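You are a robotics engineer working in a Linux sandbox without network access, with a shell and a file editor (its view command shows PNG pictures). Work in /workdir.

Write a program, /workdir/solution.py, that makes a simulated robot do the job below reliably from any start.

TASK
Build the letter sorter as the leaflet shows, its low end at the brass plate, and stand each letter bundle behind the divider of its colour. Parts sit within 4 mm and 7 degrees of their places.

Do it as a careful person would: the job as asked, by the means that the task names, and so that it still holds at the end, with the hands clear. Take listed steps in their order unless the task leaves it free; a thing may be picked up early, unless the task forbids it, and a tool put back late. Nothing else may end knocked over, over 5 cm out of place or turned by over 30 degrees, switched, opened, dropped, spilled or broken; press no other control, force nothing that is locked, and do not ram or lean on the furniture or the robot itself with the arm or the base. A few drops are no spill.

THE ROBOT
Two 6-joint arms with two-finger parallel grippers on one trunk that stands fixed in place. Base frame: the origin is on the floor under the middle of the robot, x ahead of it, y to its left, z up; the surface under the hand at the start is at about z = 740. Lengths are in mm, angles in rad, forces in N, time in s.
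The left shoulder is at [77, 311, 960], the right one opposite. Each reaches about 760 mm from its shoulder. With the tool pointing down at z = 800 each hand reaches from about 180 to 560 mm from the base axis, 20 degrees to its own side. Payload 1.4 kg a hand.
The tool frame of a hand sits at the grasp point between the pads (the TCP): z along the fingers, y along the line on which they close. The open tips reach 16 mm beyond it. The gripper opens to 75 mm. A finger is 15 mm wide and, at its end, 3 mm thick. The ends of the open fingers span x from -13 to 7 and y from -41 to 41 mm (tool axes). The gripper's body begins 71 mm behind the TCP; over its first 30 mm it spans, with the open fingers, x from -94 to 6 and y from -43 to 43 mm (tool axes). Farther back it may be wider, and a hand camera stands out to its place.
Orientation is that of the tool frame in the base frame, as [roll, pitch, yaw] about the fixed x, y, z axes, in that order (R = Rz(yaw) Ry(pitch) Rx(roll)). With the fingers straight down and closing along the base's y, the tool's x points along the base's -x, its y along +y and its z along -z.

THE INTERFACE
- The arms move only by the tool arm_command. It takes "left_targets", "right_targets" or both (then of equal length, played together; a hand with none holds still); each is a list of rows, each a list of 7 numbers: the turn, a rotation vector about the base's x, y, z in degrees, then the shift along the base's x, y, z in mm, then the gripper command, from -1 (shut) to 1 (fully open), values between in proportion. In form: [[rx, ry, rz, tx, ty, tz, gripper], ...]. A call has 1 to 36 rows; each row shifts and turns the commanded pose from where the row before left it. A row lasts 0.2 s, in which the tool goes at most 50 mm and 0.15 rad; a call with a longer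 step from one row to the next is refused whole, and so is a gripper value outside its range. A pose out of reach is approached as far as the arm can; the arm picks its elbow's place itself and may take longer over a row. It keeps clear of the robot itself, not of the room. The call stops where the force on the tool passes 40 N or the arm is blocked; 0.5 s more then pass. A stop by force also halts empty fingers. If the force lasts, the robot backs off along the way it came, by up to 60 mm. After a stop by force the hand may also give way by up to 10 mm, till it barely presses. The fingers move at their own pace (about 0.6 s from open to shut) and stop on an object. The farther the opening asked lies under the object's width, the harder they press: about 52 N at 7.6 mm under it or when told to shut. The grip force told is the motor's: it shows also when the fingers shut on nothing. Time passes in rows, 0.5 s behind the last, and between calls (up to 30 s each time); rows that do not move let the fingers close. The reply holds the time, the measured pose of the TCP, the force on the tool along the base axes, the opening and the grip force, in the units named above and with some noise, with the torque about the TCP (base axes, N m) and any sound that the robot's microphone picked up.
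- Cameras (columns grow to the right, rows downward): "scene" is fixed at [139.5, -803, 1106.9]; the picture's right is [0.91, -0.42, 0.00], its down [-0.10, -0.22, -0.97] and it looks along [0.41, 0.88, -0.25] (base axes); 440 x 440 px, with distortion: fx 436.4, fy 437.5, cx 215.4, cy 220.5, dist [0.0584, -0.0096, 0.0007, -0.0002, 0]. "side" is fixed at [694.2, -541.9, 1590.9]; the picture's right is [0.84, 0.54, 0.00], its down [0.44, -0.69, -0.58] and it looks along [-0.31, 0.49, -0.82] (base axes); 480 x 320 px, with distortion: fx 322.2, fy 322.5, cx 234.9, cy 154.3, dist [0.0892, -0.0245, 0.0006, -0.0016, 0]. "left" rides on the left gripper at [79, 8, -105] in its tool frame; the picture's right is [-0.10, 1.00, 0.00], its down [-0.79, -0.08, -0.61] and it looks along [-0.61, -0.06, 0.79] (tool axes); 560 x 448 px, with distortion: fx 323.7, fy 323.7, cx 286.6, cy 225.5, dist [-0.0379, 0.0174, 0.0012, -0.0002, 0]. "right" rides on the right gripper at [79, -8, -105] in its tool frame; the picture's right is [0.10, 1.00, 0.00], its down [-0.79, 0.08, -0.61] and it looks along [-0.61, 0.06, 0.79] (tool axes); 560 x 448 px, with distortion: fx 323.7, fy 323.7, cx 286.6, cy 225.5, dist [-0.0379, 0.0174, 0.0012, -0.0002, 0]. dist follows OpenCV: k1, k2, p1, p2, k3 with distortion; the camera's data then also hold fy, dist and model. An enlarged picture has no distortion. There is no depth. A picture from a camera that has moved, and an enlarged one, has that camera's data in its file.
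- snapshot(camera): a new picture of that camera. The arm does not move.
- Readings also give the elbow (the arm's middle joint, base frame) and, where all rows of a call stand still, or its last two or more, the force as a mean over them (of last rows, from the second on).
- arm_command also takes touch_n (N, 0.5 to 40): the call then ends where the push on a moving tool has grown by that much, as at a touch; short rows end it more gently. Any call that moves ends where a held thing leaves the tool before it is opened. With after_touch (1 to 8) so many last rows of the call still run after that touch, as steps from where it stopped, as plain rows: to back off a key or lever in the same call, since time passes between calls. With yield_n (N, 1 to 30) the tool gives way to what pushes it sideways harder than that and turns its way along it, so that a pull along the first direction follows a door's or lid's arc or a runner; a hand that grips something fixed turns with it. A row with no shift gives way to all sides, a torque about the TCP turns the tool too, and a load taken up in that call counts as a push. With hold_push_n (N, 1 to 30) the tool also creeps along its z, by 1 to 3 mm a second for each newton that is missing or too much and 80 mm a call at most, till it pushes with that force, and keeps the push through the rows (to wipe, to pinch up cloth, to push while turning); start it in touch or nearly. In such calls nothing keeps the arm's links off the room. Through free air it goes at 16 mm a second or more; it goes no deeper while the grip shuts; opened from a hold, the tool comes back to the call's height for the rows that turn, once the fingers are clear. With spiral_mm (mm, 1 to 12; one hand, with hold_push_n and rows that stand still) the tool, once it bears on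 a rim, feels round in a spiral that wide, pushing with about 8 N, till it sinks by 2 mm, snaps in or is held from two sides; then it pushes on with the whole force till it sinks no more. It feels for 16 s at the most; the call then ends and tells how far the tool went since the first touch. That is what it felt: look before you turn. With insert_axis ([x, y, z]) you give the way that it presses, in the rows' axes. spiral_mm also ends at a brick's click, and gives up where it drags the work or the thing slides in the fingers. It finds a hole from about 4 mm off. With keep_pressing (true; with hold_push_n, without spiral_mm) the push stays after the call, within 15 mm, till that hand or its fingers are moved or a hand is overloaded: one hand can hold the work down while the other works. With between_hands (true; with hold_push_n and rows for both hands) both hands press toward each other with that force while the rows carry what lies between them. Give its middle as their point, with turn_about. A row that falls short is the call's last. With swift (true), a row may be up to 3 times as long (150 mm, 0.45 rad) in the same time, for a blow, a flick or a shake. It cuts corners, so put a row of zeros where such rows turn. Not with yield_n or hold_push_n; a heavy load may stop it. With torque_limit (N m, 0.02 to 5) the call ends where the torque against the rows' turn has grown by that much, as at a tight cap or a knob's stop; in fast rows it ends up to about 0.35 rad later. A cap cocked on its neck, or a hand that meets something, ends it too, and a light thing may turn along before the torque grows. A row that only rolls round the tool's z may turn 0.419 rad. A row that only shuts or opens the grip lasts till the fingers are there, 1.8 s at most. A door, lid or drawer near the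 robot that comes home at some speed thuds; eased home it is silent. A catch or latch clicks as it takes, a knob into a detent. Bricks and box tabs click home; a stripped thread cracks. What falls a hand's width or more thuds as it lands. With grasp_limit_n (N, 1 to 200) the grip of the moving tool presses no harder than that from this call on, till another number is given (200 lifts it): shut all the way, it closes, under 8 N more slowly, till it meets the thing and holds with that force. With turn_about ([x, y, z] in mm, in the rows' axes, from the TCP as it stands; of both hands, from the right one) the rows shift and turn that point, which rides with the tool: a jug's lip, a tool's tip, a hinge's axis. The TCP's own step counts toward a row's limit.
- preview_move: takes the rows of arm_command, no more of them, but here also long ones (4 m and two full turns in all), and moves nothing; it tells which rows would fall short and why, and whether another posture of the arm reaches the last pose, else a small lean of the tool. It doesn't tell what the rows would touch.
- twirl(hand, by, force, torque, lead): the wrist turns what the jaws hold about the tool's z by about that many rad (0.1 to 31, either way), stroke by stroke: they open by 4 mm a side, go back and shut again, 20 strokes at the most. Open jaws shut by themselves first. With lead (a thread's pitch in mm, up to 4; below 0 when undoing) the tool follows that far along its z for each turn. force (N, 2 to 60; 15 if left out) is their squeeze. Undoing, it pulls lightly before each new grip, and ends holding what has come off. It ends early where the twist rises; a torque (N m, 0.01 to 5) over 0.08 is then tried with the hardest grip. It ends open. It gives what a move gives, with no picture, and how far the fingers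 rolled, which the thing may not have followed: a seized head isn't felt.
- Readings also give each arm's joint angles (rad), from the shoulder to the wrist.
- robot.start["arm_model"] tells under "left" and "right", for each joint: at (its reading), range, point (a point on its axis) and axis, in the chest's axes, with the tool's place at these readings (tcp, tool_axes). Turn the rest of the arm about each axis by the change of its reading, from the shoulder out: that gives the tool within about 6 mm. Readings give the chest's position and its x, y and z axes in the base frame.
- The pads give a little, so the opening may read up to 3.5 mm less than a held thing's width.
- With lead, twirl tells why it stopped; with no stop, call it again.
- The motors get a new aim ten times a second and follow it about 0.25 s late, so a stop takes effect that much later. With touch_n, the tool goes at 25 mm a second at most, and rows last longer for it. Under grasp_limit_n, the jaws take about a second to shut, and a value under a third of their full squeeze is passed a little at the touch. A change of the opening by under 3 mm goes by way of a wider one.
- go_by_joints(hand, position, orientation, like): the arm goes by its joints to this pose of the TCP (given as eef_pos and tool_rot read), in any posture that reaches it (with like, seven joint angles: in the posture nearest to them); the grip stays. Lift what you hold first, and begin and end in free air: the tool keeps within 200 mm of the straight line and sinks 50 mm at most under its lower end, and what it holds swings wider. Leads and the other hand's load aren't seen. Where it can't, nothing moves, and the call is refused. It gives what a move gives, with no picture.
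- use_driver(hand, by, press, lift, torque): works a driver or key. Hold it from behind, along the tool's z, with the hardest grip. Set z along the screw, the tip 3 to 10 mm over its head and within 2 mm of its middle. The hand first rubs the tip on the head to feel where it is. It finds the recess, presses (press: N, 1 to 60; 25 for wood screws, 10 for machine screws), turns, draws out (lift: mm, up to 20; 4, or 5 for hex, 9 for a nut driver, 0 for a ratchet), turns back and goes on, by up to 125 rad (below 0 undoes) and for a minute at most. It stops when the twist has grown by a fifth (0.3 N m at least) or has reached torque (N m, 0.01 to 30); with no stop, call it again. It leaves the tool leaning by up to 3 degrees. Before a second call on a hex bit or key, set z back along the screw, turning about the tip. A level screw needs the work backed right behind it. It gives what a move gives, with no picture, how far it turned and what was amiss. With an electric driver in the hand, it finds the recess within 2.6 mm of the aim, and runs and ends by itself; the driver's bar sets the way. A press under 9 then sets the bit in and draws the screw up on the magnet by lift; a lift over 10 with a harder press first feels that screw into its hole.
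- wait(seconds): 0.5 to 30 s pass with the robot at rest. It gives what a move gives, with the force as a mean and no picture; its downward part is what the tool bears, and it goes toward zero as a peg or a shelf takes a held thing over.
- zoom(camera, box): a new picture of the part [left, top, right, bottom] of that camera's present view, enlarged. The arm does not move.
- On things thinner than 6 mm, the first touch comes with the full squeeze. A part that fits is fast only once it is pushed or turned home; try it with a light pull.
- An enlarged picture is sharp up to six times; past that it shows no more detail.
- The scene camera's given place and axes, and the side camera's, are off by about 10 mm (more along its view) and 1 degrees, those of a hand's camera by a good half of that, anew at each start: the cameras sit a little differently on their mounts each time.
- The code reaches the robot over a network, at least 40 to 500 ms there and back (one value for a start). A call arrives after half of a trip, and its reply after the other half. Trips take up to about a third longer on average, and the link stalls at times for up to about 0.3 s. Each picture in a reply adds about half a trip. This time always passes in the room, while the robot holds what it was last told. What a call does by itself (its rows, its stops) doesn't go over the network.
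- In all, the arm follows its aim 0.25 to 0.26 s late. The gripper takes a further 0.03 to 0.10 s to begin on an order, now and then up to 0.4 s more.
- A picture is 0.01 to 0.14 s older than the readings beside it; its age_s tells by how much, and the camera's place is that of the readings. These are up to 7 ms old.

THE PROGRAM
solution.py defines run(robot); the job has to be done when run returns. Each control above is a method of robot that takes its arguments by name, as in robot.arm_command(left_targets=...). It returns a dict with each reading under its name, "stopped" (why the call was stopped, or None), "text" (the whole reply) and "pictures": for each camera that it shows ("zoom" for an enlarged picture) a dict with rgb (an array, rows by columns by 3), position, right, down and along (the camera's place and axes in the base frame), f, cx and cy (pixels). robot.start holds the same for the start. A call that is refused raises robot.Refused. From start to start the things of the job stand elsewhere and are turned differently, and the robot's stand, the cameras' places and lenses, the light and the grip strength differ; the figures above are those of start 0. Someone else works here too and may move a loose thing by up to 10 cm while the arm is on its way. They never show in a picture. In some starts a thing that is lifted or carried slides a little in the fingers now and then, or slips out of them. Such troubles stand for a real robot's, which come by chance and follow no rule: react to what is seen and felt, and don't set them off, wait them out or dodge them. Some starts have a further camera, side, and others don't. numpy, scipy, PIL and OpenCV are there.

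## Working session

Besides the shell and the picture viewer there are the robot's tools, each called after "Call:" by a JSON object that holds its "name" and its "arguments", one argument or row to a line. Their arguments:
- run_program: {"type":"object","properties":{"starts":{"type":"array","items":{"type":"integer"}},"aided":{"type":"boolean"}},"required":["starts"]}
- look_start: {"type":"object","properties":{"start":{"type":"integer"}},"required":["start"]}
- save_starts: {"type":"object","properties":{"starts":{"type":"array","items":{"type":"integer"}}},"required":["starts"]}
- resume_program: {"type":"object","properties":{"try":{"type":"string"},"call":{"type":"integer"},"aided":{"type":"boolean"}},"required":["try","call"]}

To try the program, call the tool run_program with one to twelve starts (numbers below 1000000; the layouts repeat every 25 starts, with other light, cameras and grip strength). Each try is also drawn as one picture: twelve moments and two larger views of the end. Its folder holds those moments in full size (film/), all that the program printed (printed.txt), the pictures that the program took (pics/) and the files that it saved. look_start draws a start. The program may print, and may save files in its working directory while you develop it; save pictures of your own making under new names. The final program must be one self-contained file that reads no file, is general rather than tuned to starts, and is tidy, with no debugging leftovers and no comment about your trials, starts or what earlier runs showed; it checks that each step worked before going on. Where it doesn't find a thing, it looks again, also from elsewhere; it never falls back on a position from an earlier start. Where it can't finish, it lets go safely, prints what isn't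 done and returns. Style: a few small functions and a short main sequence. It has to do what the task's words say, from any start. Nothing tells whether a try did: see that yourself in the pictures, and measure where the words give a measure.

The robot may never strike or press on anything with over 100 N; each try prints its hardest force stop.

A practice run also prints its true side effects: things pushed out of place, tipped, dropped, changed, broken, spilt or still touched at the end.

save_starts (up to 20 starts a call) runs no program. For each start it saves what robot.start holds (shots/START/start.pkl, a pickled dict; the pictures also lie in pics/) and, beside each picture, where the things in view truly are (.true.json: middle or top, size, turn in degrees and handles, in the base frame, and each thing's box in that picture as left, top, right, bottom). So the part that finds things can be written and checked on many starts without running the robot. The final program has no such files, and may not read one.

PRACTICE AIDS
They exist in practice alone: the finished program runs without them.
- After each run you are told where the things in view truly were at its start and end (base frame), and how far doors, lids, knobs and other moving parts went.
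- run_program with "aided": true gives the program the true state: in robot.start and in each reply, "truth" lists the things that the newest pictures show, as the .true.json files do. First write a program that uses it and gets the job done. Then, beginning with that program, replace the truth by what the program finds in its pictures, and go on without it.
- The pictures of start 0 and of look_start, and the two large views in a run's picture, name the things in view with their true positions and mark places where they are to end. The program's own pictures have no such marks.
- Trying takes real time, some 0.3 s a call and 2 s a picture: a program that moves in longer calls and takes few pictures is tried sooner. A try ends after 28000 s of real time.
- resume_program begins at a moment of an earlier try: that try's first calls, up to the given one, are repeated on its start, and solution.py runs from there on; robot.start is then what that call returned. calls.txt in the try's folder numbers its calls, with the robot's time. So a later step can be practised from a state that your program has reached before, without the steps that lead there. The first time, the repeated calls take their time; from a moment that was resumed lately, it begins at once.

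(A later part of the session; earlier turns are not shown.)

```bash
cd /workdir; cat src/h_fetch.py src/i_job.py
```

```text
# ---------------------------------------------------------------- fetching a part that has fallen

def unexplained(view, scene, part):
    """For a view's coarse cells: the depth of what is known to be there, and how much better each stuff would suit."""
    (maps, rays), eye = view.coarse(), view.T[:3, 3]
    known = [thing for thing in scene.things if thing is not part]
    solids = solids_of(known) + [scene.table()] + [(shape, view.T @ T) for shape, T in view.riders]
    depths = np.array([first_hit(eye, rays, [solid]) for solid in solids])
    stuffs = [np.unique(thing.shape.samples[:, 12]).astype(int) for thing in known] + [[STUFF.index('table')]] * 2
    expected = np.array([maps[own].max(0) for own in stuffs])[depths.argmin(0), np.arange(len(rays))]
    gains = maps - np.where(np.isfinite(depths.min(0)), expected, 1)
    gains[:, -1] = 0
    return depths.min(0), gains


def colour_merit(views, scene, part):
    """A measure of how much of the unexplained colour a part would account for, by its turns and its middle's places."""
    clues, spots = [(view, *unexplained(view, scene, part)) for view in views], part.shape.spots

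    def merit(turns, places):
        R, total = turns.as_matrix().swapaxes(1, 2), 0
        points, normals = (spots[:, :3] - part.middle) @ R + places[:, None], spots[:, 3:6] @ R
        for view, depth, gains in clues:
            cells, away = view.cells(points), (points - view.T[:3, 3]) @ view.T[:3, 2]
            area = (normals * (view.T[:3, 3] - points)).sum(-1).clip(0) / away ** 3
            total += (gains[spots[:, 6].astype(int), cells] * area * (away < depth[cells] + 4)).sum(1)
        return total
    return merit


def likely_rests(views, scene, part):
    """Poses of a part, flat or aslant and near where it was, that suit the colours in the views."""
    merit, random, count = colour_merit(views, scene, part), scene.random, 4000

    def lowest(turns):
        return TABLE - ((part.corners - part.middle) @ turns.as_matrix()[:, 2].T).min(0)

    for flat, T in product((True, False, False), (part.T, scene.holder_of(part).T @ part.slot)):
        angles = random.random((count, 3)) * 360
        angles[:, :2] = (0, 90) if flat else angles[:, :2]
        turns = Rotation.from_euler('yxz', angles, degrees=True)
        heights = lowest(turns) + random.choice([0, 10, 24, 24, 100 * random.random()], count)
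        places = np.c_[apply(T, part.middle)[:2] + random.normal(0, 70, (count, 2)), heights]
        for spread in (16, 12, 9, 7, 5, 4, 3, 2):
            best = np.argsort(-merit(turns, places))[:60].repeat(20)
            wobble = random.normal(0, spread, (2, len(best), 3))
            turns = Rotation.from_rotvec(wobble[0] * (Z if flat else .7), degrees=True) * turns[best]
            places = places[best] + wobble[1]
            places[:, 2] = np.maximum(places[:, 2], lowest(turns))
        best = merit(turns, places).argmax()
        for flip in (0 * Z, 180 * X, 180 * Y, 180 * Z):
            yield pose(places[best], turns[best].as_rotvec(degrees=True)) @ pose(turn=flip) @ pose(-part.middle)


def lettering(view, scene, part):
    """How much more lettering the view shows in the upper half of a bundle's band than in the lower."""
    z, x = np.mgrid[9:82:2, -32:33:2]
    face = np.full(x.shape, 12 * np.sign(apply(inv(part.T), view.T[:3, 3])[1]))
    points = apply(part.T, np.stack([x, face, z], -1))
    free = ~view.hidden(points.reshape(-1, 3), solids_of(scene.things)).reshape(x.shape)
    roughness = abs(np.gradient(np.log(view.colours(view.project(points)).sum(-1) + 12), axis=1))
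    return ((roughness - .03) * free * np.sign(z - 45)).sum()


def make_out(views, scene, part):
    """Finds how a fallen part lies: the pose, resting on something, at which the views show most of its edges."""
    holder, trials = scene.holder_of(part), [(0, part.T)]
    others = solids_of(other for other in scene.parts if other is not part)
    around = others + solids_of(scene.bases) + [scene.table()]
    toppled = [holder.T @ part.slot @ pose((0, aside, 15 + abs(tilt) / 30), tilt * X)
               for aside in (-20, 0, 20) for tilt in (-90, -50, -20, 20, 50, 90)]
    for T in [holder.T @ part.slot, scene.plinth.T @ part.place, *toppled, *likely_rests(views, scene, part)]:
        part.T = T
        share = best_fit(views, [part], scene.things, (part, T, (6, 6, 6, 12, 12, 12), None), (30, 10, 4), (8, 4))
        shown = sum(len(visible_edges(view, part.shape, part.T, solids_of(scene.things))) for view in views)
        points = apply(part.T, part.shape.points())
        possible = clearance(points, around).min() < 6 < np.median(clearance(points, others)) + 3
        trials.append(((share - .5) * shown * possible, part.T))
    evidence, found = max(trials, key=lambda trial: trial[0])
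    part.T = found if evidence > 15 else trials[0][1]
    if evidence <= 15:
        raise Trouble(f'the {part.name} cannot be found')
    if part.kind == 'bundle' and sum(lettering(view, scene, part) for view in views) < 0:
        part.T = part.T @ pose(part.size[2] * Z, 180 * Y)
    for (base, seat), turn in product(((holder, part.slot), (scene.plinth, part.place)), (0, 180)):
        if near(part.T, base.T @ seat @ pose(turn=turn * Z), 8, 7):
            part.base, part.seat = base, seat @ pose(turn=turn * Z)


def locate(scene, part):
    """Looks from three places for a part that has fallen, and notes how it lies."""
    spot, views = np.r_[apply(part.T, part.middle)[:2], TABLE + 40], []
    hand, bases = scene.hands[int(spot[1] < 0)], sorted(scene.bases, key=lambda base: norm(base.T[:3, 3] - spot))
    spot[0] = min(spot[0], (spot[0] + bases[0].T[0, 3]) / 2)  # the nearest base has to show too
    eyes = np.mgrid[100:spot[0] - 20:40, -250:251:50, 1040:1101:30].reshape(3, -1).T + spot[1] * Y
    poses = np.array([hand.aimed(eye, spot) for eye in eyes])
    cost = scene.shuffled(norm(eyes - spot, axis=1) + 20 * np.maximum(0, 10 - hand.reach(poses)), 40)
    stand_back(scene.other(hand), scene)
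    hand.opening = 75
    for _ in range(3):
        hand.travel(poses[cost.argmin()], scene.headroom())
        cost += 2 * np.maximum(0, 220 - norm(eyes - eyes[cost.argmin()], axis=1))
        if not views:
            with suppress(Lost):
                sight(hand, scene, bases[1])
            views.append(sight(hand, scene, bases[0]))
        elif lock(hand, view := hand.look(), scene, bases[0]) > SEEN:
            views.append(view)
            hand.seen_from(view)
    make_out(views, scene, part)


def rim_grips(part, depth):
    """Grips from all round a part's rim, and their awkwardness."""
    samples, solid, rows = part.shape.samples, [(part.shape, np.eye(4))], []
    for x, _, z, *_, out_x, _, out_z in samples[(samples[:, 10] > .9) & (abs(samples[:, 7]) < .1)][::4, :9]:
        for lean, way in product(range(-40, 41, 20), (0, 180)):
            grip = pose((x, 0, z), Y * bearing((-out_z, -out_x))) @ pose(depth * Z, lean * Y) @ pose(turn=way * Z)
            if clearance(apply(grip, [(-9, 0, 5), (12, 0, 5), (0, 0, 18)]), solid).max() < 0:
                rows.append((grip, abs(lean) / 20 + norm(grip[:3, 3] - part.middle) / 25))
    (grips, cost), aloft = columns(rows), pose(2 * TABLE * Z)
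    free = room_for_hand(aloft @ grips, part.wide, [(part.shape, aloft)])
    return grips[free], cost[free]


def loose_grips(part):
    """Rim grips, deep or shallow and aslant, and pinches across the edges of a board: each with its slant and cost."""
    rows = [(grip, np.eye(4), cost) for grip, cost in zip(*rim_grips(part, part.depth))]
    for (grip, cost), slant in product(zip(*rim_grips(part, 2)), (0, -22, 22)):
        rows.append((grip, pose(7 * Z, slant * X) @ pose(-7 * Z), cost + 6 + abs(slant) / 2))
    for (spot, turn), side, way in product(PINCHES.get(part.kind, ()), (-90, 90), (0, 180)):
        rows.append((pose(spot, side * X) @ pose(turn=(turn + way) * Z) @ pose((1, 0, -9.5)), np.eye(4), 14))
    return columns(rows)


def gap_on_the_way(tool, opening, solids):
    """How near the hand comes to the solids on its way in along the fingers."""
    hand, way = hand_shape(opening, camera=True), [tool @ pose(-back * Z) for back in (0, 30, 70, 110)]
    gap = clearance(np.concatenate([apply(T, hand.points()) for T in way]), solids).min()
    points = np.concatenate([apply(T, shape.points()) for shape, T in solids])
    return min(gap, clearance(points, [(hand, T) for T in way]).min()) if gap > 0 else gap


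def with_room(merits, gap, ample):
    """The merits of the better choices, less what each lacks of an ample gap. Those with hardly any gap drop out."""
    rated = np.full(len(merits), -np.inf)
    for index in np.argsort(-merits)[:500]:
        if merits[index] > max(rated.max() - 4, -70) and (share := min(1, gap(index) / ample)) > .3:
            rated[index] = merits[index] - 20 * (1 - share)
    return rated


def best_places(hand, scene, part, grips):
    """For each grip on a part: the pose on the plinth that the hand can best give it, and the reach in hand there."""
    places, fits = room_on_plinth(scene, part, grips)
    reach = np.where(fits, spare_reach(hand, scene.plinth.T @ places[:, None] @ grips), -200)
    return places[reach.argmax(0)], reach.max(0)


def best_fetch(scene, part):
    """The merit, the hand, the grip, its slant and the opening with which a fallen part is best picked up."""
    (grips, slants, cost), solids = loose_grips(part), solids_of(scene.things) + [scene.table()]
    tools, pinch = part.T @ grips @ slants, abs(grips[:, 1, 1]) < .5
    openings = np.where(pinch, PINCH_WIDTH.get(part.kind, 0) + (4 if part.kind == 'divider' else 12), part.wide)
    cost = scene.shuffled(cost + 12 * tools[:, 2, 2], 3)
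    merits = np.array([spare_reach(hand, tools, tools @ pose(-80 * Z)) - cost
                       + 12 * (best_places(hand, scene, part, grips)[1] > 0) for hand in scene.hands])
    rated = with_room(merits.max(0), lambda i: gap_on_the_way(tools[i] @ pose(-13 * Z * pinch[i]), openings[i], solids), 4)
    best = rated.argmax()
    return rated[best], scene.hands[merits[:, best].argmax()], grips[best], slants[best], openings[best]


def to_far_rim(base, part):
    """The shift along a base that takes a part's middle just past the rim that is farthest from the robot."""
    way = max((X, -X, Y, -Y), key=lambda way: base.T[0, :3] @ way)
    length = abs(base.size @ way) / 2 + 7 - apply(inv(base.T) @ part.T, part.middle) @ way
    return base.T[:3, :3] @ way, length


def tip_over_rim(scene, part):
    """Draws a bundle that lies flat on a base to the far rim with the fingertips, so that it tips and lifts an edge."""
    middle = apply(part.T, part.middle)
    hand, base = scene.hands[int(middle[1] < 0)], min(scene.bases, key=lambda base: clearance(middle, solids_of([base])))
    out, length = to_far_rim(base, part)
    path = apply(part.T, part.shape.points()) + 6 * Z + np.linspace(0, length, 8)[:, None, None] * out
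    around = solids_of(thing for thing in scene.things if thing is not part)
    if part.kind != 'bundle' or abs(part.T[2, 1]) < .98 or length < 2 or clearance(path, around).min() < 0:
        raise Trouble(f'the {part.name} lies where it cannot be gripped')
    touch = inv(part.T) @ pose(middle - 20 * out + 25 * Z, bearing(out) * Z) @ DOWN
    stand_back(scene.other(hand), scene)
    hand.opening = 50
    hand.travel(part.T @ touch, scene.headroom())
    home_in(hand, lambda: shifted(part.T @ touch, 25 * Z), lambda: sight(hand, scene, base), 3)
    hand.go(part.T @ touch, pace=5)
    try:
        for _ in range(6):
            start = hand.T
            hand.go(shifted(start, min(length, 60) * out - Z), pace=5)
            part.T = shifted(part.T, (hand.T - start)[:3, 3] * (1, 1, 0))
            eye_on(hand, scene, part, (.3, 3, .3, 10, 1, 10))
            if (length := to_far_rim(base, part)[1]) < 3:
                break
    finally:
        hand.relax()
        hand.go(shifted(hand.T, 60 * Z), pace=4)


def take_loose(hand, scene, part, grip, opening):
    """Takes a part that stands in no base, after a look at it from aside."""
    tool, hand.opening = part.T @ grip, opening
    away = 2 * unit(tool[:3, 3] - apply(scene.other(hand).T, -120 * Z)) + (0, hand.side, 1)
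    asides = [tool @ pose((0, aside * np.sign(away @ tool[:3, 1]), -100)) for aside in (80, 55, 30, 0)]
    hand.travel(max(asides, key=lambda T: min(hand.reach(T), -10)), scene.headroom())
    eye_on(hand, scene, part, (4, 4, 4, 14, 14, 14))
    hand.travel(part.T @ grip @ pose(-80 * Z), scene.headroom())
    out = -(part.T @ grip)[:3, 2]
    try:
        hand.hold = take(hand, scene, part, grip, out)
    except Trouble:
        hand.go(shifted(hand.T, 40 * out))
        raise
    hand.part = part


def check_hold(hand, scene):
    """Looks how the part sits in the hand; it may have swung about the line on which the fingers close."""
    part = hand.part
    swing = abs(hand.hold[1, :3])
    eye_on(hand, scene, part, (*(2 + 10 * swing), 6, 6, 6))
    hand.hold = inv(hand.T) @ part.T


def meeting(giver, scene, part):
    """The pose in the air in which a part is best handed over, and the grip by which the other hand takes it."""
    taker, (grips, cost), count = scene.other(giver), rim_grips(part, part.depth), 20000
    holding = [(hand_shape(giver.width, camera=True), inv(giver.hold))]
    worth = np.maximum(best_places(taker, scene, part, grips)[1], -40) - scene.shuffled(cost, 5)
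    worth = with_room(worth, lambda i: gap_on_the_way(grips[i], part.wide, holding), 70)
    poses, trials = np.tile(np.eye(4), (count, 1, 1)), []
    poses[:, :3, :3] = Rotation.from_quat(scene.random.normal(size=(count, 4))).as_matrix()
    poses[:, :3, 3] = scene.random.uniform((250, -100, 60), (480, 100, 180), (count, 3)) + scene.headroom() * Z
    for best in np.argsort(-worth)[:12]:
        given, taken = poses @ inv(giver.hold), poses @ grips[best]
        outline = np.r_[apply(inv(giver.hold), giver.outline()), apply(grips[best], HAND_CORNERS)]
        too_low = (poses[:, 2, :3] @ outline.T).min(1) + poses[:, 2, 3] < scene.headroom()
        between_wrists = ((given - taken) @ WRIST)[:, 1] * giver.side
        merit = spare_reach(giver, given, given @ pose(-70 * Z)) + spare_reach(taker, taken, taken @ pose(-100 * Z)) + worth[best]
        merit += np.minimum(between_wrists, 350) / 10 - 15 * (given + taken)[:, 2, 2] - 500 * too_low
        trials.append((merit.max(), poses[merit.argmax()], grips[best]))
    merit, T, grip = max(trials, key=lambda trial: trial[0])
    if merit == -np.inf:
        raise Trouble(f'the {part.name} leaves no room for the other hand')
    return T, grip


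def hand_over(giver, scene, part):
    """Passes a part to the other hand."""
    taker = scene.other(giver)
    stand_back(taker, scene)
    T, grip = meeting(giver, scene, part)
    giver.travel(T @ inv(giver.hold), scene.headroom())
    check_hold(giver, scene)
    take_loose(taker, scene, part, grip, part.wide)
    let_go(giver, part, -giver.T[:3, 2])
    stand_back(giver, scene)


def fetch(scene, part):
    """Finds a fallen part, and picks it up unless it stands in a base."""
    for _ in range(3):
        locate(scene, part)
        if part.base:
            return
        merit, hand, grip, slant, opening = best_fetch(scene, part)
        if merit > -np.inf:
            stand_back(scene.other(hand), scene)
            take_loose(hand, scene, part, grip @ slant, opening)
            hand.hold = slant @ hand.hold
            return
        tip_over_rim(scene, part)
    raise Trouble(f'the {part.name} lies where it cannot be gripped')


def retrieve(scene, part):
    """Gets hold of a fallen part, and passes it from hand to hand till it is held so that it can go in."""
    if not scene.hand_with(part):
        fetch(scene, part)
    for _ in range(3):
        if hand := scene.hand_with(part):
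            hand.go(hand.raised(hand.T, scene.headroom()), pace=8)
            check_hold(hand, scene)
            (place,), (reach,) = best_places(hand, scene, part, inv(hand.hold)[None])
            if reach < -30:
                hand_over(hand, scene, part)
                continue
            part.place = place
        part.fallen = False
        return
    raise Trouble(f'the {part.name} is not held so that it can go in')


# ---------------------------------------------------------------- the job

def arrange(scene, part):
    """Slides the plinth and the part's holder as far as it takes to have both in reach."""
    for _ in range(5):
        settled = scene.arranged is not None and near(scene.arranged, scene.plinth.T, 30, 10)
        if not settled and (step := plinth_slide(scene)) is not None:
            slide(scene, scene.plinth, step)
        elif part.base in scene.holders and (step := holder_slide(scene, part)) is not None:
            slide(scene, part.base, step)
            scene.arranged = None
        else:
            break
    scene.arranged = scene.plinth.T


def build(scene, part):
    """Puts a part in, from its holder or from wherever an earlier attempt has left it, and checks it."""
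    if part.fallen:
        retrieve(scene, part)
    elif scene.troubles == 5 and scene.hand_with(part):
        put_back(scene.hand_with(part), scene)
    hand, plinth = scene.hand_for(part), scene.plinth
    observer = scene.other(hand)
    arrange(scene, part)
    if not hand.part:
        grip, part.place = best_way(scene, part)
        hand.hold = inv(grip)
        approach(hand, scene, part, grip)
    observer.opening, place = 75, plinth.T @ part.place
    observer.travel(lookout(observer, scene, place, place @ inv(hand.hold)), scene.headroom())
    if not hand.part:
        hand.hold = take(hand, scene, part, grip)
        hand.part, part.base = part, None
        hand.go(shifted(hand.T, 25 * Z), pace=6)
    sight(observer, scene, plinth)
    put(hand, scene)
    close_up(observer, scene, part)
    if part.share < .3 or not in_place(scene, part, 4, 3.5):
        raise Trouble(f'the {part.name} has not stayed in its place')


def recover(scene, trouble):
    """Finds out how things stand after a trouble."""
    for hand in scene.hands:
        if (part := hand.part) and hand.width < 1:
            part.T = shifted(part.T, Z * (TABLE - apply(part.T, part.corners)[:, 2].min()))
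            part.fallen, hand.part = True, None
    if isinstance(trouble, Missing) and not scene.hand_with(trouble.part):
        trouble.part.fallen, trouble.part.base = True, None
    scene.arranged = None
    if isinstance(trouble, Lost):
        find_again(scene, trouble.base)


def persist(task, scene, *arguments):
    """Does a task, and after a trouble takes stock and tries again."""
    last = None
    for scene.troubles in range(12):
        try:
            if last:
                recover(scene, last)
            return task(scene, *arguments)
        except Trouble as trouble:
            print(f'Trouble: {trouble}.')
            last = trouble
    raise last


def misplaced(scene):
    """The parts that neither hand's camera shows in their places."""
    doubtful = scene.parts
    for hand in scene.hands:
        stand_back(scene.other(hand), scene)
        place = scene.plinth.T @ doubtful[-1].place
        hand.opening = 75
        hand.travel(lookout(hand, scene, place, scene.other(hand).T), scene.headroom())
        sight(hand, scene, scene.plinth)
        close_up(hand, scene, doubtful[-1])
        doubtful = [part for part in doubtful if part.share < .25 or not in_place(scene, part, 5, 5)]
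        if not doubtful:
            break
    return doubtful


def withdraw(scene):
    """Sets down what the hands still hold, and takes them clear of the work."""
    for hand in scene.hands:
        with suppress(Trouble):
            if hand.part and hand.width > 1 and not hand.part.fallen:
                put_back(hand, scene)
        with suppress(Trouble):
            if hand.part and hand.width > 1:
                lay_down(hand, scene)
        with suppress(Trouble):
            hand.part = None
            stand_back(hand, scene)


def run(robot):
    scene = Scene(robot)
    undone = list(scene.parts)
    try:
        persist(survey, scene)
        for part in scene.parts:
            persist(build, scene, part)
            undone.remove(part)
        undone = persist(misplaced, scene)
    except Exception as trouble:  # whatever it was, the hands must still let go
        print(f'Giving up: {trouble}.')
    withdraw(scene)
    print('Not in place: ' + ', '.join(part.name for part in undone) + '.' if undone else 'The sorter is built and filled.')
```

```bash
cd /workdir; cat src/a_geom.py src/c_hand.py
```

```text
import re
from contextlib import suppress
from itertools import product
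from types import SimpleNamespace

import cv2
import numpy as np
from scipy.spatial.transform import Rotation

inv, norm = np.linalg.inv, np.linalg.norm
X, Y, Z = np.eye(3)
FLAT = np.array([0, 0, 1, 1, 1, 0])  # the part of a step that keeps a thing on the table


# ---------------------------------------------------------------- poses (4 x 4, mm and degrees)

def pose(place=(0, 0, 0), turn=(0, 0, 0)):
    T = np.eye(4)
    T[:3, :3] = Rotation.from_rotvec(turn, degrees=True).as_matrix()
    T[:3, 3] = place
    return T


def stepped(T, step):
    """T turned about its own origin by step[:3] and shifted by step[3:], both in the base's axes."""
    S = pose(turn=step[:3]) @ T
    S[..., :3, 3] = T[..., :3, 3] + step[3:]
    return S


def step_to(A, B):
    """The step that takes pose A to pose B."""
    return np.r_[Rotation.from_matrix(B[:3, :3] @ A[:3, :3].T).as_rotvec(degrees=True), B[:3, 3] - A[:3, 3]]


def near(A, B, distance, angle):
    step = step_to(A, B)
    return norm(step[3:]) < distance and norm(step[:3]) < angle


def shifted(T, by):
    return pose(by) @ T


def apply(T, points):
    return np.asarray(points, float) @ T[:3, :3].T + T[:3, 3]


def bearing(v):
    return np.degrees(np.arctan2(v[1], v[0]))


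def on_table(x, y, yaw):
    return pose((x, y, TABLE), Z * yaw)


def columns(rows):
    return [np.array(column) for column in zip(*rows)]


def unit(v):
    return v / np.maximum(norm(v, axis=-1, keepdims=True), 1e-9)


# ---------------------------------------------------------------- the things and their shapes

TABLE = 740
GROOVE_FLOOR, SLOT_FLOOR = 10, 8  # in the plinth and in the holders
# log(red / green), log(blue / green), and the tolerance of each
TINTS = {'table': (-.14, .15, .06, .06), 'wood': (.26, -.33, .09, .14), 'rail': (.25, -.34, .11, .15),
         'red': (.66, -.13, .2, .14), 'green': (-.39, -.33, .15, .12), 'yellow': (.11, -.68, .08, .19),
         'blue': (-.24, .29, .13, .14), 'black': (0, .08, .13, .13), 'paper': (.01, -.07, .09, .1),
         'finger': (0, 0, .3, .35)}
STUFF = list(TINTS)
TABLE_COLOUR = 130 * np.exp([TINTS['table'][0], 0, TINTS['table'][1]])
SLOT_X, STEP_Z = np.arange(-80, 81, 40), np.arange(42, 99, 14)  # a rail's slots, and the height of the step before each
BAND = 40  # half the width of a bundle's coloured band
BOARD_SLOTS, BOARD_KIT = np.arange(-3, 4) * 37, ['yellow', 'blue', 'black', 'green', 'red']  # the rails follow
LETTER_SLOTS, LETTER_KIT = np.arange(-1.5, 2) * 58, ['yellow', 'blue', 'green', 'red']
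LEAFLET = ['green', 'yellow', 'red', 'blue', 'black']  # the dividers, from the low end up
DIVIDER_ORDER, BUNDLE_ORDER = ['black', 'blue', 'red', 'green', 'yellow'], ['red', 'blue', 'green', 'yellow']


class Shape:
    """A solid as boxes (to hide or hit things), coloured spots (to find it) and edge samples (to fit it).

    A spot is a point, its normal and its stuff. A sample is a point, a direction, the normals and the stuffs of its
    faces a and b, whether it shows between them, and its length. Seen from outside, a lies left of the direction.
    """

    def __init__(self):
        self.boxes, self.spots, self.samples = np.zeros((0, 2, 3)), np.zeros((0, 7)), np.zeros((0, 16))

    def points(self):
        """Points along its edges, and the corners and middles of its boxes."""
        shares = np.indices((3, 3, 3)).reshape(3, -1).T / 2
        return np.r_[self.samples[::2, :3], (self.boxes[:, :1] * (1 - shares) + self.boxes[:, 1:] * shares).reshape(-1, 3)]

    def box(self, low, high, stuff=None):
        low, high = np.sort([low, high], axis=0)
        self.boxes = np.r_[self.boxes, [[low, high]]]
        for normal in (X, -X, Y, -Y, Z) if stuff else ():
            self.patch(np.where(normal > 0, high, low), np.where(normal < 0, low, high), normal, stuff)

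    def patch(self, low, high, normal, stuff, pitch=18):
        counts = np.round(np.subtract(high, low) / pitch).astype(int) + np.equal(low, high)
        points = low + np.subtract(high, low) * (np.indices(counts).reshape(3, -1).T + .5) / np.maximum(counts, 1)
        self.spots = np.r_[self.spots, np.c_[points, np.tile([*normal, STUFF.index(stuff)], (len(points), 1))]]

    def edge(self, p, q, a, b, stuff, other=None, crease=True, pitch=4):
        """An edge between faces with the normals a and b; with other, a border of paint on one face."""
        p, q = np.array(p, float), np.array(q, float)
        if np.cross(a, b) @ (q - p) < -1e-6:
            p, q = q, p
        count = max(2, round(norm(q - p) / pitch))
        rest = np.r_[unit(q - p), a, b, STUFF.index(stuff), STUFF.index(other or stuff), crease, min(4, norm(q - p) / count)]
        points = p + np.outer((np.arange(count) + .5) / count, q - p)
        self.samples = np.r_[self.samples, np.c_[points, np.tile(rest, (count, 1))]]

    def prism(self, outline, half, stuff):
        """A board of thickness 2 * half with an anticlockwise outline in x and z."""
        points = np.array([(x, 0, z) for x, z in outline], float)
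        sides = np.roll(points, -1, axis=0) - points
        normals = unit(np.cross(Y, sides))
        for i, (p, side, out) in enumerate(zip(points, sides, normals)):
            if norm(side) > 7:
                for sign in (-1, 1):
                    self.edge(p + sign * half * Y, p + side + sign * half * Y, out, sign * Y, stuff)
            if np.cross(sides[i - 1], side) @ Y < 0:
                self.edge(p - half * Y, p + half * Y, normals[i - 1], out, stuff, crease=normals[i - 1] @ out < .1)


def base_shape(length, width, height, slots, halves, slot_length, across):
    """A wooden base with chamfered slots, of the given half widths and distances from its middle along the axis across."""
    shape, corner, top = Shape(), np.array([length / 2, width / 2, 0]), height * Z
    shape.box(-corner, corner + top - 2 * Z, 'wood')
    for out in (X, Y, -X, -Y):
        along = np.cross(Z, out)
        p, q = (out - along) * corner, (out + along) * corner
        shape.edge(p + top, q + top, out, Z, 'wood')
        shape.edge(q, q + top, out, along, 'wood')
        shape.patch(*np.sort([p + 12 * out, q + 12 * out], axis=0), Z, 'table', pitch=9)
    reach = np.cross(across, Z) * slot_length / 2
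    for at, slot_half in zip(slots, halves):
        for sign in (-1, 1):
            lip = (at + sign * slot_half) * across + top - 1.5 * Z
            shape.edge(lip - reach, lip + reach, unit(Z - sign * across), -sign * across, 'wood', pitch=8)
            end = at * across + sign * reach + top
            shape.edge(end - across * slot_half, end + across * slot_half, Z, -sign * unit(reach), 'wood')
    return shape


def rail_shape():
    """A rail with its low end at -x."""
    shape = Shape()
    outline = [(-94, 2), (-92, 0), (92, 0), (94, 2)]
    ends = np.r_[-94, np.c_[SLOT_X - 2.6, SLOT_X + 2.6].ravel(), 94].reshape(6, 2)
    for i in range(5, -1, -1):
        (left, right), top = ends[i], STEP_Z[min(i, 4)]
        outline += [(right, top - 2), (right - 2, top), (left + 2, top), (left, top - 2)]
        shape.box((left, -3, 0), (right, 3, top), 'rail')
        if i:
            outline += [(left, STEP_Z[i - 1] - 14), (left - 5.2, STEP_Z[i - 1] - 14)]
            shape.box((left - 7, -3, 0), (left + 2, 3, STEP_Z[i - 1] - 14))
    shape.prism(outline, 3, 'rail')
    return shape


def divider_shape(colour):
    shape = Shape()
    notch = [(-6.6, 0), (-3.6, 3), (-3.6, 12), (3.6, 12), (3.6, 3), (6.6, 0)]
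    corner = [(70 + 10 * np.cos(a), 82 + 10 * np.sin(a)) for a in np.linspace(0, np.pi / 2, 5)]
    outline = [(-80, 3), (-77, 0)] + [(x + at, z) for at in (-50, 50) for x, z in notch] + [(77, 0), (80, 3)]
    shape.prism(outline + corner + [(-x, z) for x, z in corner[::-1]], 2, colour)
    shape.box((-80, -2, 0), (80, 2, 92), colour)
    if colour != 'black':
        shape.spots[(abs(shape.spots[:, 0]) < 40) & (shape.spots[:, 2] > 68), 6] = STUFF.index('paper')
        for sign in (-1, 1):
            label = [(sign * x, -2 * sign, z) for x, z in ((-40, 68), (40, 68), (40, 86), (-40, 86))]
            for i in range(4):
                shape.edge(label[i - 1], label[i], -sign * Y, -sign * Y, 'paper', colour)
    return shape


def bundle_shape(colour):
    shape = Shape()
    shape.prism([(-70, 0), (70, 0), (70, 90), (-70, 90)], 11, 'paper')
    shape.box((-70, -11, 0), (70, 11, 90), 'paper')
    shape.samples[abs(shape.samples[:, 0]) < BAND, 12:14] = STUFF.index(colour)
    shape.spots[abs(shape.spots[:, 0]) < BAND, 6] = STUFF.index(colour)
    for sign in (-1, 1):
        loop = [(sign * BAND, sign * y, z) for y, z in ((-11, 0), (-11, 90), (11, 90), (11, 0))]
        for i, out in enumerate((-sign * Y, Z, sign * Y)):
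            shape.edge(loop[i], loop[i + 1], out, out, colour, 'paper')
    return shape


def hand_shape(opening, camera=False):
    """Fingers, body and wrist in the tool frame, with or without the camera on its bracket."""
    shape = Shape()
    for sign in (-1, 1):
        for tip, root, back, thick in ((16, 7, -14, 3.6), (7, 0, -19, 5), (0, -14, -29, 8), (-14, -22, -35, 10.5),
                                       (-22, -30, -41, 13.5), (-30, -36, -46, 16), (-36, -58, -70, 25)):
            shape.box((back, sign * (opening / 2 - 1), root), (9, sign * (opening / 2 + thick), tip))
    shape.box((-94, -50, -101), (6, 50, -58))
    shape.box((-78, -34, -275), (-10, 34, -101))
    if camera:
        shape.box((10, -25, -125), (100, 25, -88))
    return shape


def finger_outlines():
    """The outlines of the open fingers as their hand's camera sees them, in the tool frame."""
    shape, toward = Shape(), unit(X - Z)
    outline = np.array([(8, 57.5, -46.5), (8, 44.1, -14.5), (8, 41.5, .5), (8, 38.5, 14.5), (8, 37.5, 14.5),
                        (-5.5, 37.5, 14.5), (-21.1, 37.5, -5.5), (-34.6, 37.5, -26.5)])
    for line in (outline[::-1], outline * (1, -1, 1)):
        for p, q in zip(line, line[1:]):
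            shape.edge(p, q, toward, -toward, 'finger')
    return shape


def first_hit(eye, points, solids):
    """The share of the way from the eye to each point at which one of the solids, a list of (shape, pose), is met."""
    first = np.full(len(points), np.inf)
    for shape, T in solids:
        start = apply(inv(T), eye)
        ray = apply(inv(T), points)[:, None] - start
        ray[abs(ray) < 1e-6] = 1e-6
        low, high = (shape.boxes[:, 0] + .4 - start) / ray, (shape.boxes[:, 1] - .4 - start) / ray
        enter, leave = np.minimum(low, high).max(-1), np.maximum(low, high).min(-1)
        first = np.minimum(first, np.where((enter < leave) & (enter > 0), enter, np.inf).min(-1))
    return first


def pierced(eye, points, solids):
    return first_hit(eye, points, solids) < 1


def clearance(points, solids):
    """The distance of each point from the solids, below zero inside."""
    gap = np.inf
    for shape, T in solids:
        local = apply(inv(T), points)[..., None, :]
        outside = np.maximum(shape.boxes[:, 0] - local, local - shape.boxes[:, 1])
        gap = np.minimum(gap, (norm(np.maximum(outside, 0), axis=-1) + np.minimum(outside.max(-1), 0)).min(-1))
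    return gap


# ---------------------------------------------------------------- the hands

DOWN = pose(turn=180 * Y)  # fingers down, camera toward the robot
UPPER_ARM, FOREARM = 264, 252.2
WRIST = np.array([-44, 0, -166.3, 1])  # in the tool frame
HAND_CORNERS = np.array([(x, y, z) for x, z in ((0, 16), (-94, -58), (95, -90)) for y in (-40, 40)])


class Trouble(Exception):
    """A step has not worked."""


def posture(shoulder, T):
    """How far (mm) tool poses lie within an arm's reach, and the swing, pitch, lean and roll (degrees) that they take."""
    wrist = (T @ WRIST)[..., :3] - shoulder
    swing = np.arctan2(wrist[..., 1], wrist[..., 0])
    cos, sin = np.cos(swing)[..., None], np.sin(swing)[..., None]
    x, y, up = (T[..., i, :3] * (-1, 1, -1) for i in range(3))
    ahead, aside = cos * x + sin * y, cos * y - sin * x
    pitch, roll = np.arctan2(ahead[..., 2], up[..., 2]), np.arctan2(aside[..., 0], aside[..., 1])
    out, high = norm(wrist[..., :2], axis=-1) + 74 * np.sin(pitch) - 20, wrist[..., 2] + 74 * np.cos(pitch)
    span = np.hypot(out, high)
    elbow = np.arccos(np.clip((span ** 2 - UPPER_ARM ** 2 - FOREARM ** 2) / (2 * UPPER_ARM * FOREARM), -1, 1))
    lift = np.arctan2(out, high) - np.arctan2(FOREARM * np.sin(elbow), UPPER_ARM + FOREARM * np.cos(elbow))
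    bend = pitch + 2.9 - lift - elbow
    margins = [511 - span, span - 200, out - 60, 200 * (1.46 - abs(bend))]
    return np.min(margins, axis=0), np.degrees([swing, pitch, -np.arcsin(aside[..., 2].clip(-1, 1)), roll])


class Hand:
    """One arm. Its tool is told to be at aim and read to be at read; the pictures show it at T."""

    def __init__(self, robot, name):
        self.robot, self.name, self.side = robot, name, 1 if name == 'left' else -1
        self.shoulder = np.array([60, 300 * self.side, 960])
        self.error, self.balance, self.opening = np.zeros(6), np.ones(3), 75
        self.part = self.hold = None  # what it carries, and that thing's pose in the tool frame
        self.note(robot.start)
        self.aim, self.lens = self.read, robot.start['pictures'][name]
        self.given_mount = self.mount = inv(self.read) @ camera_pose(self.lens)

    @property
    def T(self):
        return stepped(self.read, self.error)

    def note(self, reply):
        self.read = pose(reply[f'{self.name}_eef_pos'])
        self.read[:3, :3] = Rotation.from_euler('xyz', reply[f'{self.name}_tool_rot']).as_matrix()
        self.width, self.force = reply[f'{self.name}_gripper_width'], reply[f'{self.name}_ft_force']
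        self.shape = hand_shape(self.width)
        self.carry_along()

    def seen_from(self, view):
        self.error = step_to(self.read, view.T @ inv(self.mount))
        self.carry_along()

    def carry_along(self):
        if self.part:
            self.part.T = self.T @ self.hold

    def posture(self, T):
        return posture(self.shoulder, stepped(T, -self.error))

    def reach(self, T):
        """How far tool poses lie within the arm's reach and the wrist's range, and keep the wrist off the trunk."""
        margin, (_, _, lean, roll) = self.posture(T)
        return np.min([margin, 7 * (113 - abs(roll)), 7 * (70 - abs(lean)), (T @ WRIST)[..., 0] - 145], axis=0)

    def outline(self):
        """The points of the tool frame that may hang lowest."""
        return np.r_[HAND_CORNERS, apply(self.hold, self.part.corners)] if self.part else HAND_CORNERS

    def eased(self, T, margin=0):
        """T, leaned out or in about the foot of what it carries as far as it takes to bring it into reach."""
        foot, outline = apply(T, self.hold[:3, 3] if self.part else 16 * Z), self.outline()
        axis, floor = unit(np.cross(foot - self.shoulder, Z)), apply(T, outline)[:, 2].min()
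        trials = []
        for lean in sorted(np.r_[-20:6:.5, 6:60:2], key=abs):
            leaned = pose(foot, axis * lean) @ shifted(T, -foot)
            trials.append(shifted(leaned, Z * (floor - apply(leaned, outline)[:, 2].min())))
            if self.posture(trials[-1])[0] > margin:
                break
        return trials[self.posture(np.array(trials))[0].argmax()]

    def command(self, steps):
        rows = [[*map(float, step), self.opening / 37.5 - 1] for step in steps]
        try:
            reply = self.robot.arm_command(**{f'{self.name}_targets': rows})
        except self.robot.Refused as refusal:
            raise Trouble(f'a move of the {self.name} hand was refused: {refusal}')
        self.note(reply)
        if reply['stopped']:
            self.aim = self.read
            raise Trouble(f'the {self.name} hand was {reply["stopped"].split(";")[0]}')
        short = re.search(rf'{self.name} hand out of reach.*?row (\d+)', reply['text'])
        for step in steps[:short and int(short[1])]:
            self.aim = stepped(self.aim, step)
        if short:
            self.relax(pace=30)
            raise Trouble(f'the {self.name} arm has come to the end of its reach')

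    def follow(self, poses, pace):
        """Moves by the steps from one pose to the next, at pace (mm a row)."""
        steps, readings = [], [stepped(T, -self.error) for T in poses]
        for step in map(step_to, [self.read] + readings, readings):
            count = int(np.ceil(max(norm(step[3:]), 4 * norm(step[:3]), .1) / pace))
            steps += [step / count] * count
        for chunk in np.array_split(steps + [np.zeros(6)], len(steps) // 36 + 1):
            self.command(chunk)

    def relax(self, pace=8):
        """Takes the aim back to where the tool is, so that the soft joints no longer pull."""
        self.follow([stepped(stepped(self.read, step_to(self.aim, self.read)), self.error)], pace)

    def go(self, *goals, pace=10):
        """Moves straight from one goal to the next."""
        path = []
        for start, goal in zip((self.T,) + goals, goals):
            step = step_to(start, goal)
            path += [stepped(start, step * share) for share in np.linspace(0, 1, 2 + int(norm(step[3:]) / 20))[1:]]
        self.follow([self.eased(T) for T in path], pace)

    def raised(self, T, height):
        return shifted(T, Z * max(0, height - apply(T, self.outline())[:, 2].min()))

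    def travel(self, goal, height):
        """Moves up, and across to above the goal, with everything that it carries above height."""
        rise = self.raised(self.T, height)[2, 3] - self.T[2, 3]
        path = [shifted(self.T, Z * up) for up in np.linspace(0, rise, 1 + int(np.ceil(rise / 20)))]
        start, end = (np.r_[T[:3, 3], posture(self.shoulder, T)[1]] for T in (self.T, goal))
        count = 2 + int(max(norm((end - start)[:3]), 4 * norm((end - start)[3:])) / 26)
        for *place, swing, pitch, lean, roll in np.linspace(start, end, count):
            T = pose(place, swing * Z) @ pose(turn=pitch * Y) @ pose(turn=lean * X) @ pose(turn=roll * Z) @ DOWN
            path.append(self.raised(T, height))
        path = [self.eased(T, margin=min(index, 8)) for index, T in enumerate(path)]
        self.follow(path, pace=30)
        if not near(self.T, path[-1], 20, 6):
            self.relax()
            raise Trouble(f'the {self.name} hand has been held up on its way')
        self.aim = self.read

    def grip(self, opening):
        """Opens or shuts the fingers and returns how wide they then stand."""
        self.opening = opening
        self.command(np.zeros((3, 6)))
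        return self.width

    def look(self, focus=None):
        """A view through the hand's camera, enlarged on the points in focus."""
        whole = View(self.lens, self.T @ self.mount)
        box = np.array([(0, 0), whole.size])
        if focus is not None:
            pixels = whole.project(focus)
            box = np.clip([pixels.min(0) - 15, pixels.max(0) + 15], [[0], [80]], whole.size - [[80], [0]])
        picture = self.robot.zoom(camera=self.name, box=box.ravel().tolist())['pictures']['zoom']
        self.read = camera_pose(picture) @ inv(self.given_mount)
        return View(picture, self.T @ self.mount, self.balance, [(self.shape, inv(self.mount))])

    def aimed(self, eye, target):
        """The tool pose with the camera at eye that shows the target in the open, beyond the fingertips."""
        along = unit(np.subtract(target, eye))
        right = unit(np.cross(Z, along))
        camera = pose(eye)
        camera[:3, :3] = np.c_[right, np.cross(along, right), along]
        return camera @ pose(turn=-17 * X) @ inv(self.mount)
```

```bash
cd /workdir; cat src/d_scene.py src/f_plan.py
```

```text
# ---------------------------------------------------------------- the scene

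# For each kind of thing: how far under its top it is gripped, how wide the fingers stand around it when they take it
# and when they let go, and the heights above its place at which it is lined up, each with the miss that is allowed.
KINDS = {'rail': (32, 24, 18, ((45, 4), (20, 1.4))), 'divider': (32, 22, 16, ((65, 4), (45, 1.4))),
         'bundle': (14, 40, 26, ((80, 2.5), (14, 1.5))), 'plinth': (-4, 52, 50, ()), 'holder': (0, 0, 0, ())}
PINCH_WIDTH = {'rail': 56, 'divider': 26.4, 'plinth': 42.4}  # a rail's second step, the tab beside a notch, a groove's wall
PINCHES = {'rail': [((-60, 0, 28), 0)], 'divider': [((x, 0, 1), 90) for x in (-66.8, 66.8)]}  # place and turn


class Thing:
    """A base, or a part that belongs at the pose place on the plinth.

    A part stands in a base at the pose seat. With no base it is in a hand, or it has fallen.
    """

    def __init__(self, name, shape, base=None, seat=np.eye(4), place=None):
        self.name, self.shape, self.base, self.seat, self.place = name, shape, base, seat, place
        self.T, self.dragged, self.kind = on_table(5000, 0, 0) @ seat, np.zeros(3), name.split()[-1]
        self.share = 0  # of its edges, in the last view that it was fitted to
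        self.slot, self.fallen = seat, False  # its seat in its holder, and whether it has yet to be got hold of again
        self.depth, self.wide, self.release, self.hovers = KINDS[self.kind]
        low, high = shape.boxes[:, 0].min(0), shape.boxes[:, 1].max(0)
        self.size, self.middle = high - low, (high + low) / 2
        self.corners = low + self.size * np.indices((2, 2, 2)).reshape(3, -1).T

    def upright(self):
        """Its pose without the play that it has in its base."""
        return self.base.T @ self.seat if self.base else self.T

    def opening(self):
        """How wide the fingers stand as they come down around it."""
        return self.release if self.base and self.base.kind == 'plinth' else self.wide

    def width(self, grip):
        """How far apart it keeps the fingers: by its thickness, or where they pinch it across its edges."""
        return self.size[1] if abs(grip[1, 1]) > .5 else PINCH_WIDTH[self.kind]


def solids_of(things):
    return [(thing.shape, thing.T) for thing in things]


class Scene:
    """The hands, the three bases, and the parts in the order in which they are put in."""

    def __init__(self, robot):
        self.hands = [Hand(robot, 'left'), Hand(robot, 'right')]
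        self.plinth = Thing('plinth', base_shape(190, 212, 24, (-50, 50), [3.6] * 2, 189.2, X))
        boards = Thing('board holder', base_shape(206, 255.4, 22, BOARD_SLOTS, [2.8] * 5 + [3.7] * 2, 191, Y))
        letters = Thing('letter holder', base_shape(164, 224, 26, LETTER_SLOTS, [12.6] * 4, 147, Y))
        self.holders, self.bases, self.parts = [boards, letters], [boards, letters, self.plinth], []
        self.front = self.arranged = None  # the table's near edge, and where the plinth was last found to stand well
        self.troubles, self.random = 0, np.random.default_rng(0)
        for name, slot, side in (('first rail', 6, -1), ('second rail', 5, 1)):
            seat, place = pose((0, BOARD_SLOTS[slot], SLOT_FLOOR)), pose((50 * side, 0, GROOVE_FLOOR), 90 * Z)
            self.parts.append(Thing(name, rail_shape(), boards, seat, place))
        for colour in DIVIDER_ORDER:
            i, seat = LEAFLET.index(colour), pose((0, BOARD_SLOTS[BOARD_KIT.index(colour)], SLOT_FLOOR))
            place = pose((0, SLOT_X[i], GROOVE_FLOOR + STEP_Z[i] - 26))
            self.parts.append(Thing(f'{colour} divider', divider_shape(colour), boards, seat, place))
        for colour in BUNDLE_ORDER:
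            i, seat = LEAFLET.index(colour), pose((0, LETTER_SLOTS[LETTER_KIT.index(colour)], SLOT_FLOOR))
            place = pose((0, SLOT_X[i] + 20, GROOVE_FLOOR + STEP_Z[i + 1]))
            self.parts.append(Thing(f'{colour} bundle', bundle_shape(colour), letters, seat, place))
        self.things = self.bases + self.parts

    def group(self, base):
        return [base] + [part for part in self.parts if part.base is base]

    def move(self, base, T):
        change = T @ inv(base.T)
        for thing in self.group(base):
            thing.T = change @ thing.T

    def headroom(self):
        """A height above which nothing is in the way."""
        return 30 + max(apply(part.T, part.corners)[:, 2].max() for part in self.parts if not self.hand_with(part))

    def table(self):
        shape = Shape()
        shape.box((self.front, -700, TABLE - 30), (690, 700, TABLE))
        return shape, np.eye(4)

    def shuffled(self, cost, spread):
        """Costs of choices, with some chance in them for each trouble in a row, so that a retry goes another way."""
        return cost + self.troubles * spread * self.random.random(len(cost))

    def hand_with(self, part):
        return next((hand for hand in self.hands if hand.part is part), None)

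    def hand_for(self, part):
        return self.hand_with(part) or self.hands[part.kind == 'bundle']

    def holder_of(self, part):
        return self.holders[part.kind == 'bundle']

    def other(self, hand):
        return self.hands[hand is self.hands[0]]


# ---------------------------------------------------------------- choosing grips and places

AMPLE = 20  # mm of reach in hand beyond which more is of no use


def grips_on(thing):
    """Tool poses in a thing's frame, and their awkwardness. The plinth is held by the strip beside a groove."""
    if thing.kind == 'plinth':
        spots = [pose((side * 77.6, along, 28), 90 * Z) for side in (-1, 1) for along in (-65, 0, 65)]
    elif thing.kind == 'rail':
        spots = [pose((x + 20, 0, max(38, top - thing.depth))) for x, top in zip(SLOT_X, STEP_Z[1:])]
    else:
        spots = [pose((x, 0, thing.size[2] - thing.depth)) for x in range(-66, 67, 22) if abs(x) < thing.size[0] / 2 - 12]
    leans = (0,) if thing.kind == 'plinth' else range(-40, 51, 10)
    return columns((spot @ pose(turn=way * Z) @ DOWN @ pose(turn=-lean * Y), abs(lean) / 8 + norm(spot[:2, 3]) / 25)
                   for spot in spots for way in (0, 180) for lean in leans)


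def room_for_hand(tools, opening, solids):
    """Whether the hand touches none of the solids, at each of the tool poses."""
    points = np.concatenate([apply(T, shape.samples[::2, :3]) for shape, T in solids])
    points, hand = points[points[:, 2] > TABLE + 30], hand_shape(opening, camera=True)
    return np.array([clearance(points[norm(points - T[:3, 3], axis=1) < 170], [(hand, T)]).min(initial=9) > 1.2
                     for T in tools], bool)


def others_then(scene, part):
    """The other parts as solids, as they stand when it is the part's turn. One that leans in its slot will give way."""
    index = scene.parts.index(part)
    built = [(other.shape, scene.plinth.T @ other.place) for other in scene.parts[:index]]
    return built + [(other.shape, other.upright()) for other in scene.parts[index + 1:]]


def room_on_plinth(scene, part, grips):
    """The poses that a part may have on the plinth, and for each of them which of the grips can put it there."""
    places = np.array([part.place] + [part.place @ pose(turn=180 * Z)] * (part.kind != 'rail'))
    solids = others_then(scene, part) + solids_of([scene.plinth])
    fits = np.tile((abs(grips[:, 1, 1]) > .9) & (grips[:, 2, 2] < -.4) & (grips[:, 2, 3] > 30), (len(places), 1))
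    for place, some in zip(places, fits):
        some[some] = room_for_hand(scene.plinth.T @ place @ grips[some], part.release, solids)
    return places, fits


def ways_to_put(scene, part):
    """The grips on a part that leave room at both ends, the poses on the plinth that they lead to, their cost."""
    (grips, cost), T = grips_on(part), part.upright()
    free = room_for_hand(T @ grips, part.opening(), others_then(scene, part) + [(part.shape, T)])
    places, fits = room_on_plinth(scene, part, grips)
    place, grip = np.nonzero(fits & free)
    if not len(grip):
        raise Trouble(f'there is no room to grip the {part.name}')
    return grips[grip], places[place], cost[grip]


def spare_reach(hand, *tools):
    """The least reach in hand at the tool poses and a little above them; a lack of it counts threefold."""
    margins = [hand.reach(shifted(T, up * Z)) for T in tools for up in (0, 40)]
    least = np.min(np.broadcast_arrays(*margins), axis=0)
    return np.minimum(least, AMPLE) + 2 * np.minimum(least, 0)


def can_slide(scene, base, step):
    """Whether a base stays on the table and off the others when it is slid by the step."""
    rim = base.shape.samples[::3, :3] * (1, 1, 0) + 10 * Z
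    others = solids_of(other for other in scene.bases if other is not base)
    path = np.array([apply(stepped(base.T, step * share), rim) for share in np.linspace(0, 1, 8)])
    gaps = clearance(path, others).min(1)
    return path[-1, :, 0].min() > min(scene.front - 10, path[0, :, 0].min()) and gaps.min() >= min(10, gaps[0] - 1)


def best_slide(scene, base, turns, xs, merit):
    """The slide of a base that is worth the most, by the merit of the changes of pose; None if it best stays."""
    steps = np.array([(0, 0, turn, x, y, 0) for turn in turns for x in xs for y in range(-45, 46, 15)])
    steps = steps[[not step.any() or can_slide(scene, base, step) for step in steps]]
    changes = np.array([stepped(base.T, step) @ inv(base.T) for step in steps])
    effort = norm(steps * (0, 0, 5, 1, 2, 0), axis=1)
    best = np.argmin(effort / 25 + 5 * (effort > 0) - merit(changes[:, None]))
    return steps[best] if effort[best] else None


def plinth_slide(scene):
    """The slide that brings the places of all parts that are still to be put in into reach."""
    def merit(changes):
        total = sum(spare_reach(hand, changes[:, 0] @ scene.plinth.T @ hand.part.place @ inv(hand.hold))
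                    for hand in scene.hands if hand.part)
        for part in scene.parts:
            if part.base in scene.holders:
                grips, places, cost = ways_to_put(scene, part)
                drawn_near = shifted(part.T, -X * max(0, part.T[0, 3] - 480))
                reach = spare_reach(scene.hand_for(part), drawn_near @ grips, changes @ scene.plinth.T @ places @ grips)
                total += (reach - cost / 4).max(1)
        return total / len(scene.group(scene.plinth))
    return best_slide(scene, scene.plinth, range(-30, 31, 10), range(-220, 61, 10), merit)


def holder_slide(scene, part):
    """The slide of its holder that brings a part into reach; for the last part, that takes the holder back."""
    hand, holder, (grips, places, cost) = scene.hand_for(part), part.base, ways_to_put(scene, part)

    def merit(changes):
        if scene.group(holder) == [holder, part]:
            astray = holder.dragged + (changes[:, 0] @ holder.T - holder.T)[:, :3, 3]
            return -norm(astray, axis=1) * (norm(holder.dragged) > 25)
        return (spare_reach(hand, changes @ part.T @ grips, scene.plinth.T @ places @ grips) - cost / 4).max(1)
    return best_slide(scene, holder, [0], range(-220, 221, 10), merit)


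def best_way(scene, part):
    """The grip on a part, and the pose on the plinth that it then gets."""
    grips, places, cost = ways_to_put(scene, part)
    reach = spare_reach(scene.hand_for(part), part.T @ grips, scene.plinth.T @ places @ grips)
    best = np.argmax(reach - scene.shuffled(cost, 2))
    return grips[best], places[best]


def best_handle(scene, base, step):
    """The hand, the thing and the grip by which a base is slid: its nearest part, or else the bare plinth itself."""
    thing = min(scene.group(base)[1:] or [base], key=lambda part: part.T[0, 3] + 1000 * (part.kind == 'bundle'))
    grips, cost = grips_on(thing)
    start, end = thing.T @ grips, stepped(base.T, step) @ inv(base.T) @ thing.T @ grips
    bystanders = [base] + [part for part in scene.parts if part.base is not base]
    for tools, things in ((start, scene.parts), (end, bystanders)):
        cost += 100 * ~room_for_hand(tools, thing.opening() + 4, solids_of(things))
    hands, cost = scene.hands if base is scene.plinth else [scene.hand_for(thing)], scene.shuffled(cost, 2)
    merits = np.array([spare_reach(hand, start, end) - cost - abs(start[:, 1, 3] - hand.shoulder[1]) / 100
                       - 1000 * bool(hand.part) for hand in hands])
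    which, best = np.unravel_index(merits.argmax(), merits.shape)
    return hands[which], thing, grips[best]


def lookout(hand, scene, place, tool):
    """A pose from which the hand's camera sees a part at its place at a slant, well away from the tool that holds it."""
    target = apply(place, 50 * Z)
    eyes = np.mgrid[120:461:30, 220:491:30, 1020:1101:40].reshape(3, -1).T * (1, hand.side, 1)
    poses = np.array([hand.aimed(eye, target) for eye in eyes])
    slant = np.degrees(np.arccos(abs(unit((eyes - target)[:, :2]) @ place[:2, 1])))
    room = [norm((apply(T, HAND_CORNERS)[:, None] - apply(tool, HAND_CORNERS))[..., :2], axis=-1).min() for T in poses]
    cost = abs(slant - 45) + norm(eyes - target, axis=1) / 8 + norm(poses[:, :3, 3] - hand.T[:3, 3], axis=1) / 30
    cost += np.interp(room, (0, 100, 140), (1000, 30, 0)) + 20 * np.maximum(0, 10 - hand.reach(poses))
    return poses[np.argmin(scene.shuffled(cost, 30))]
```

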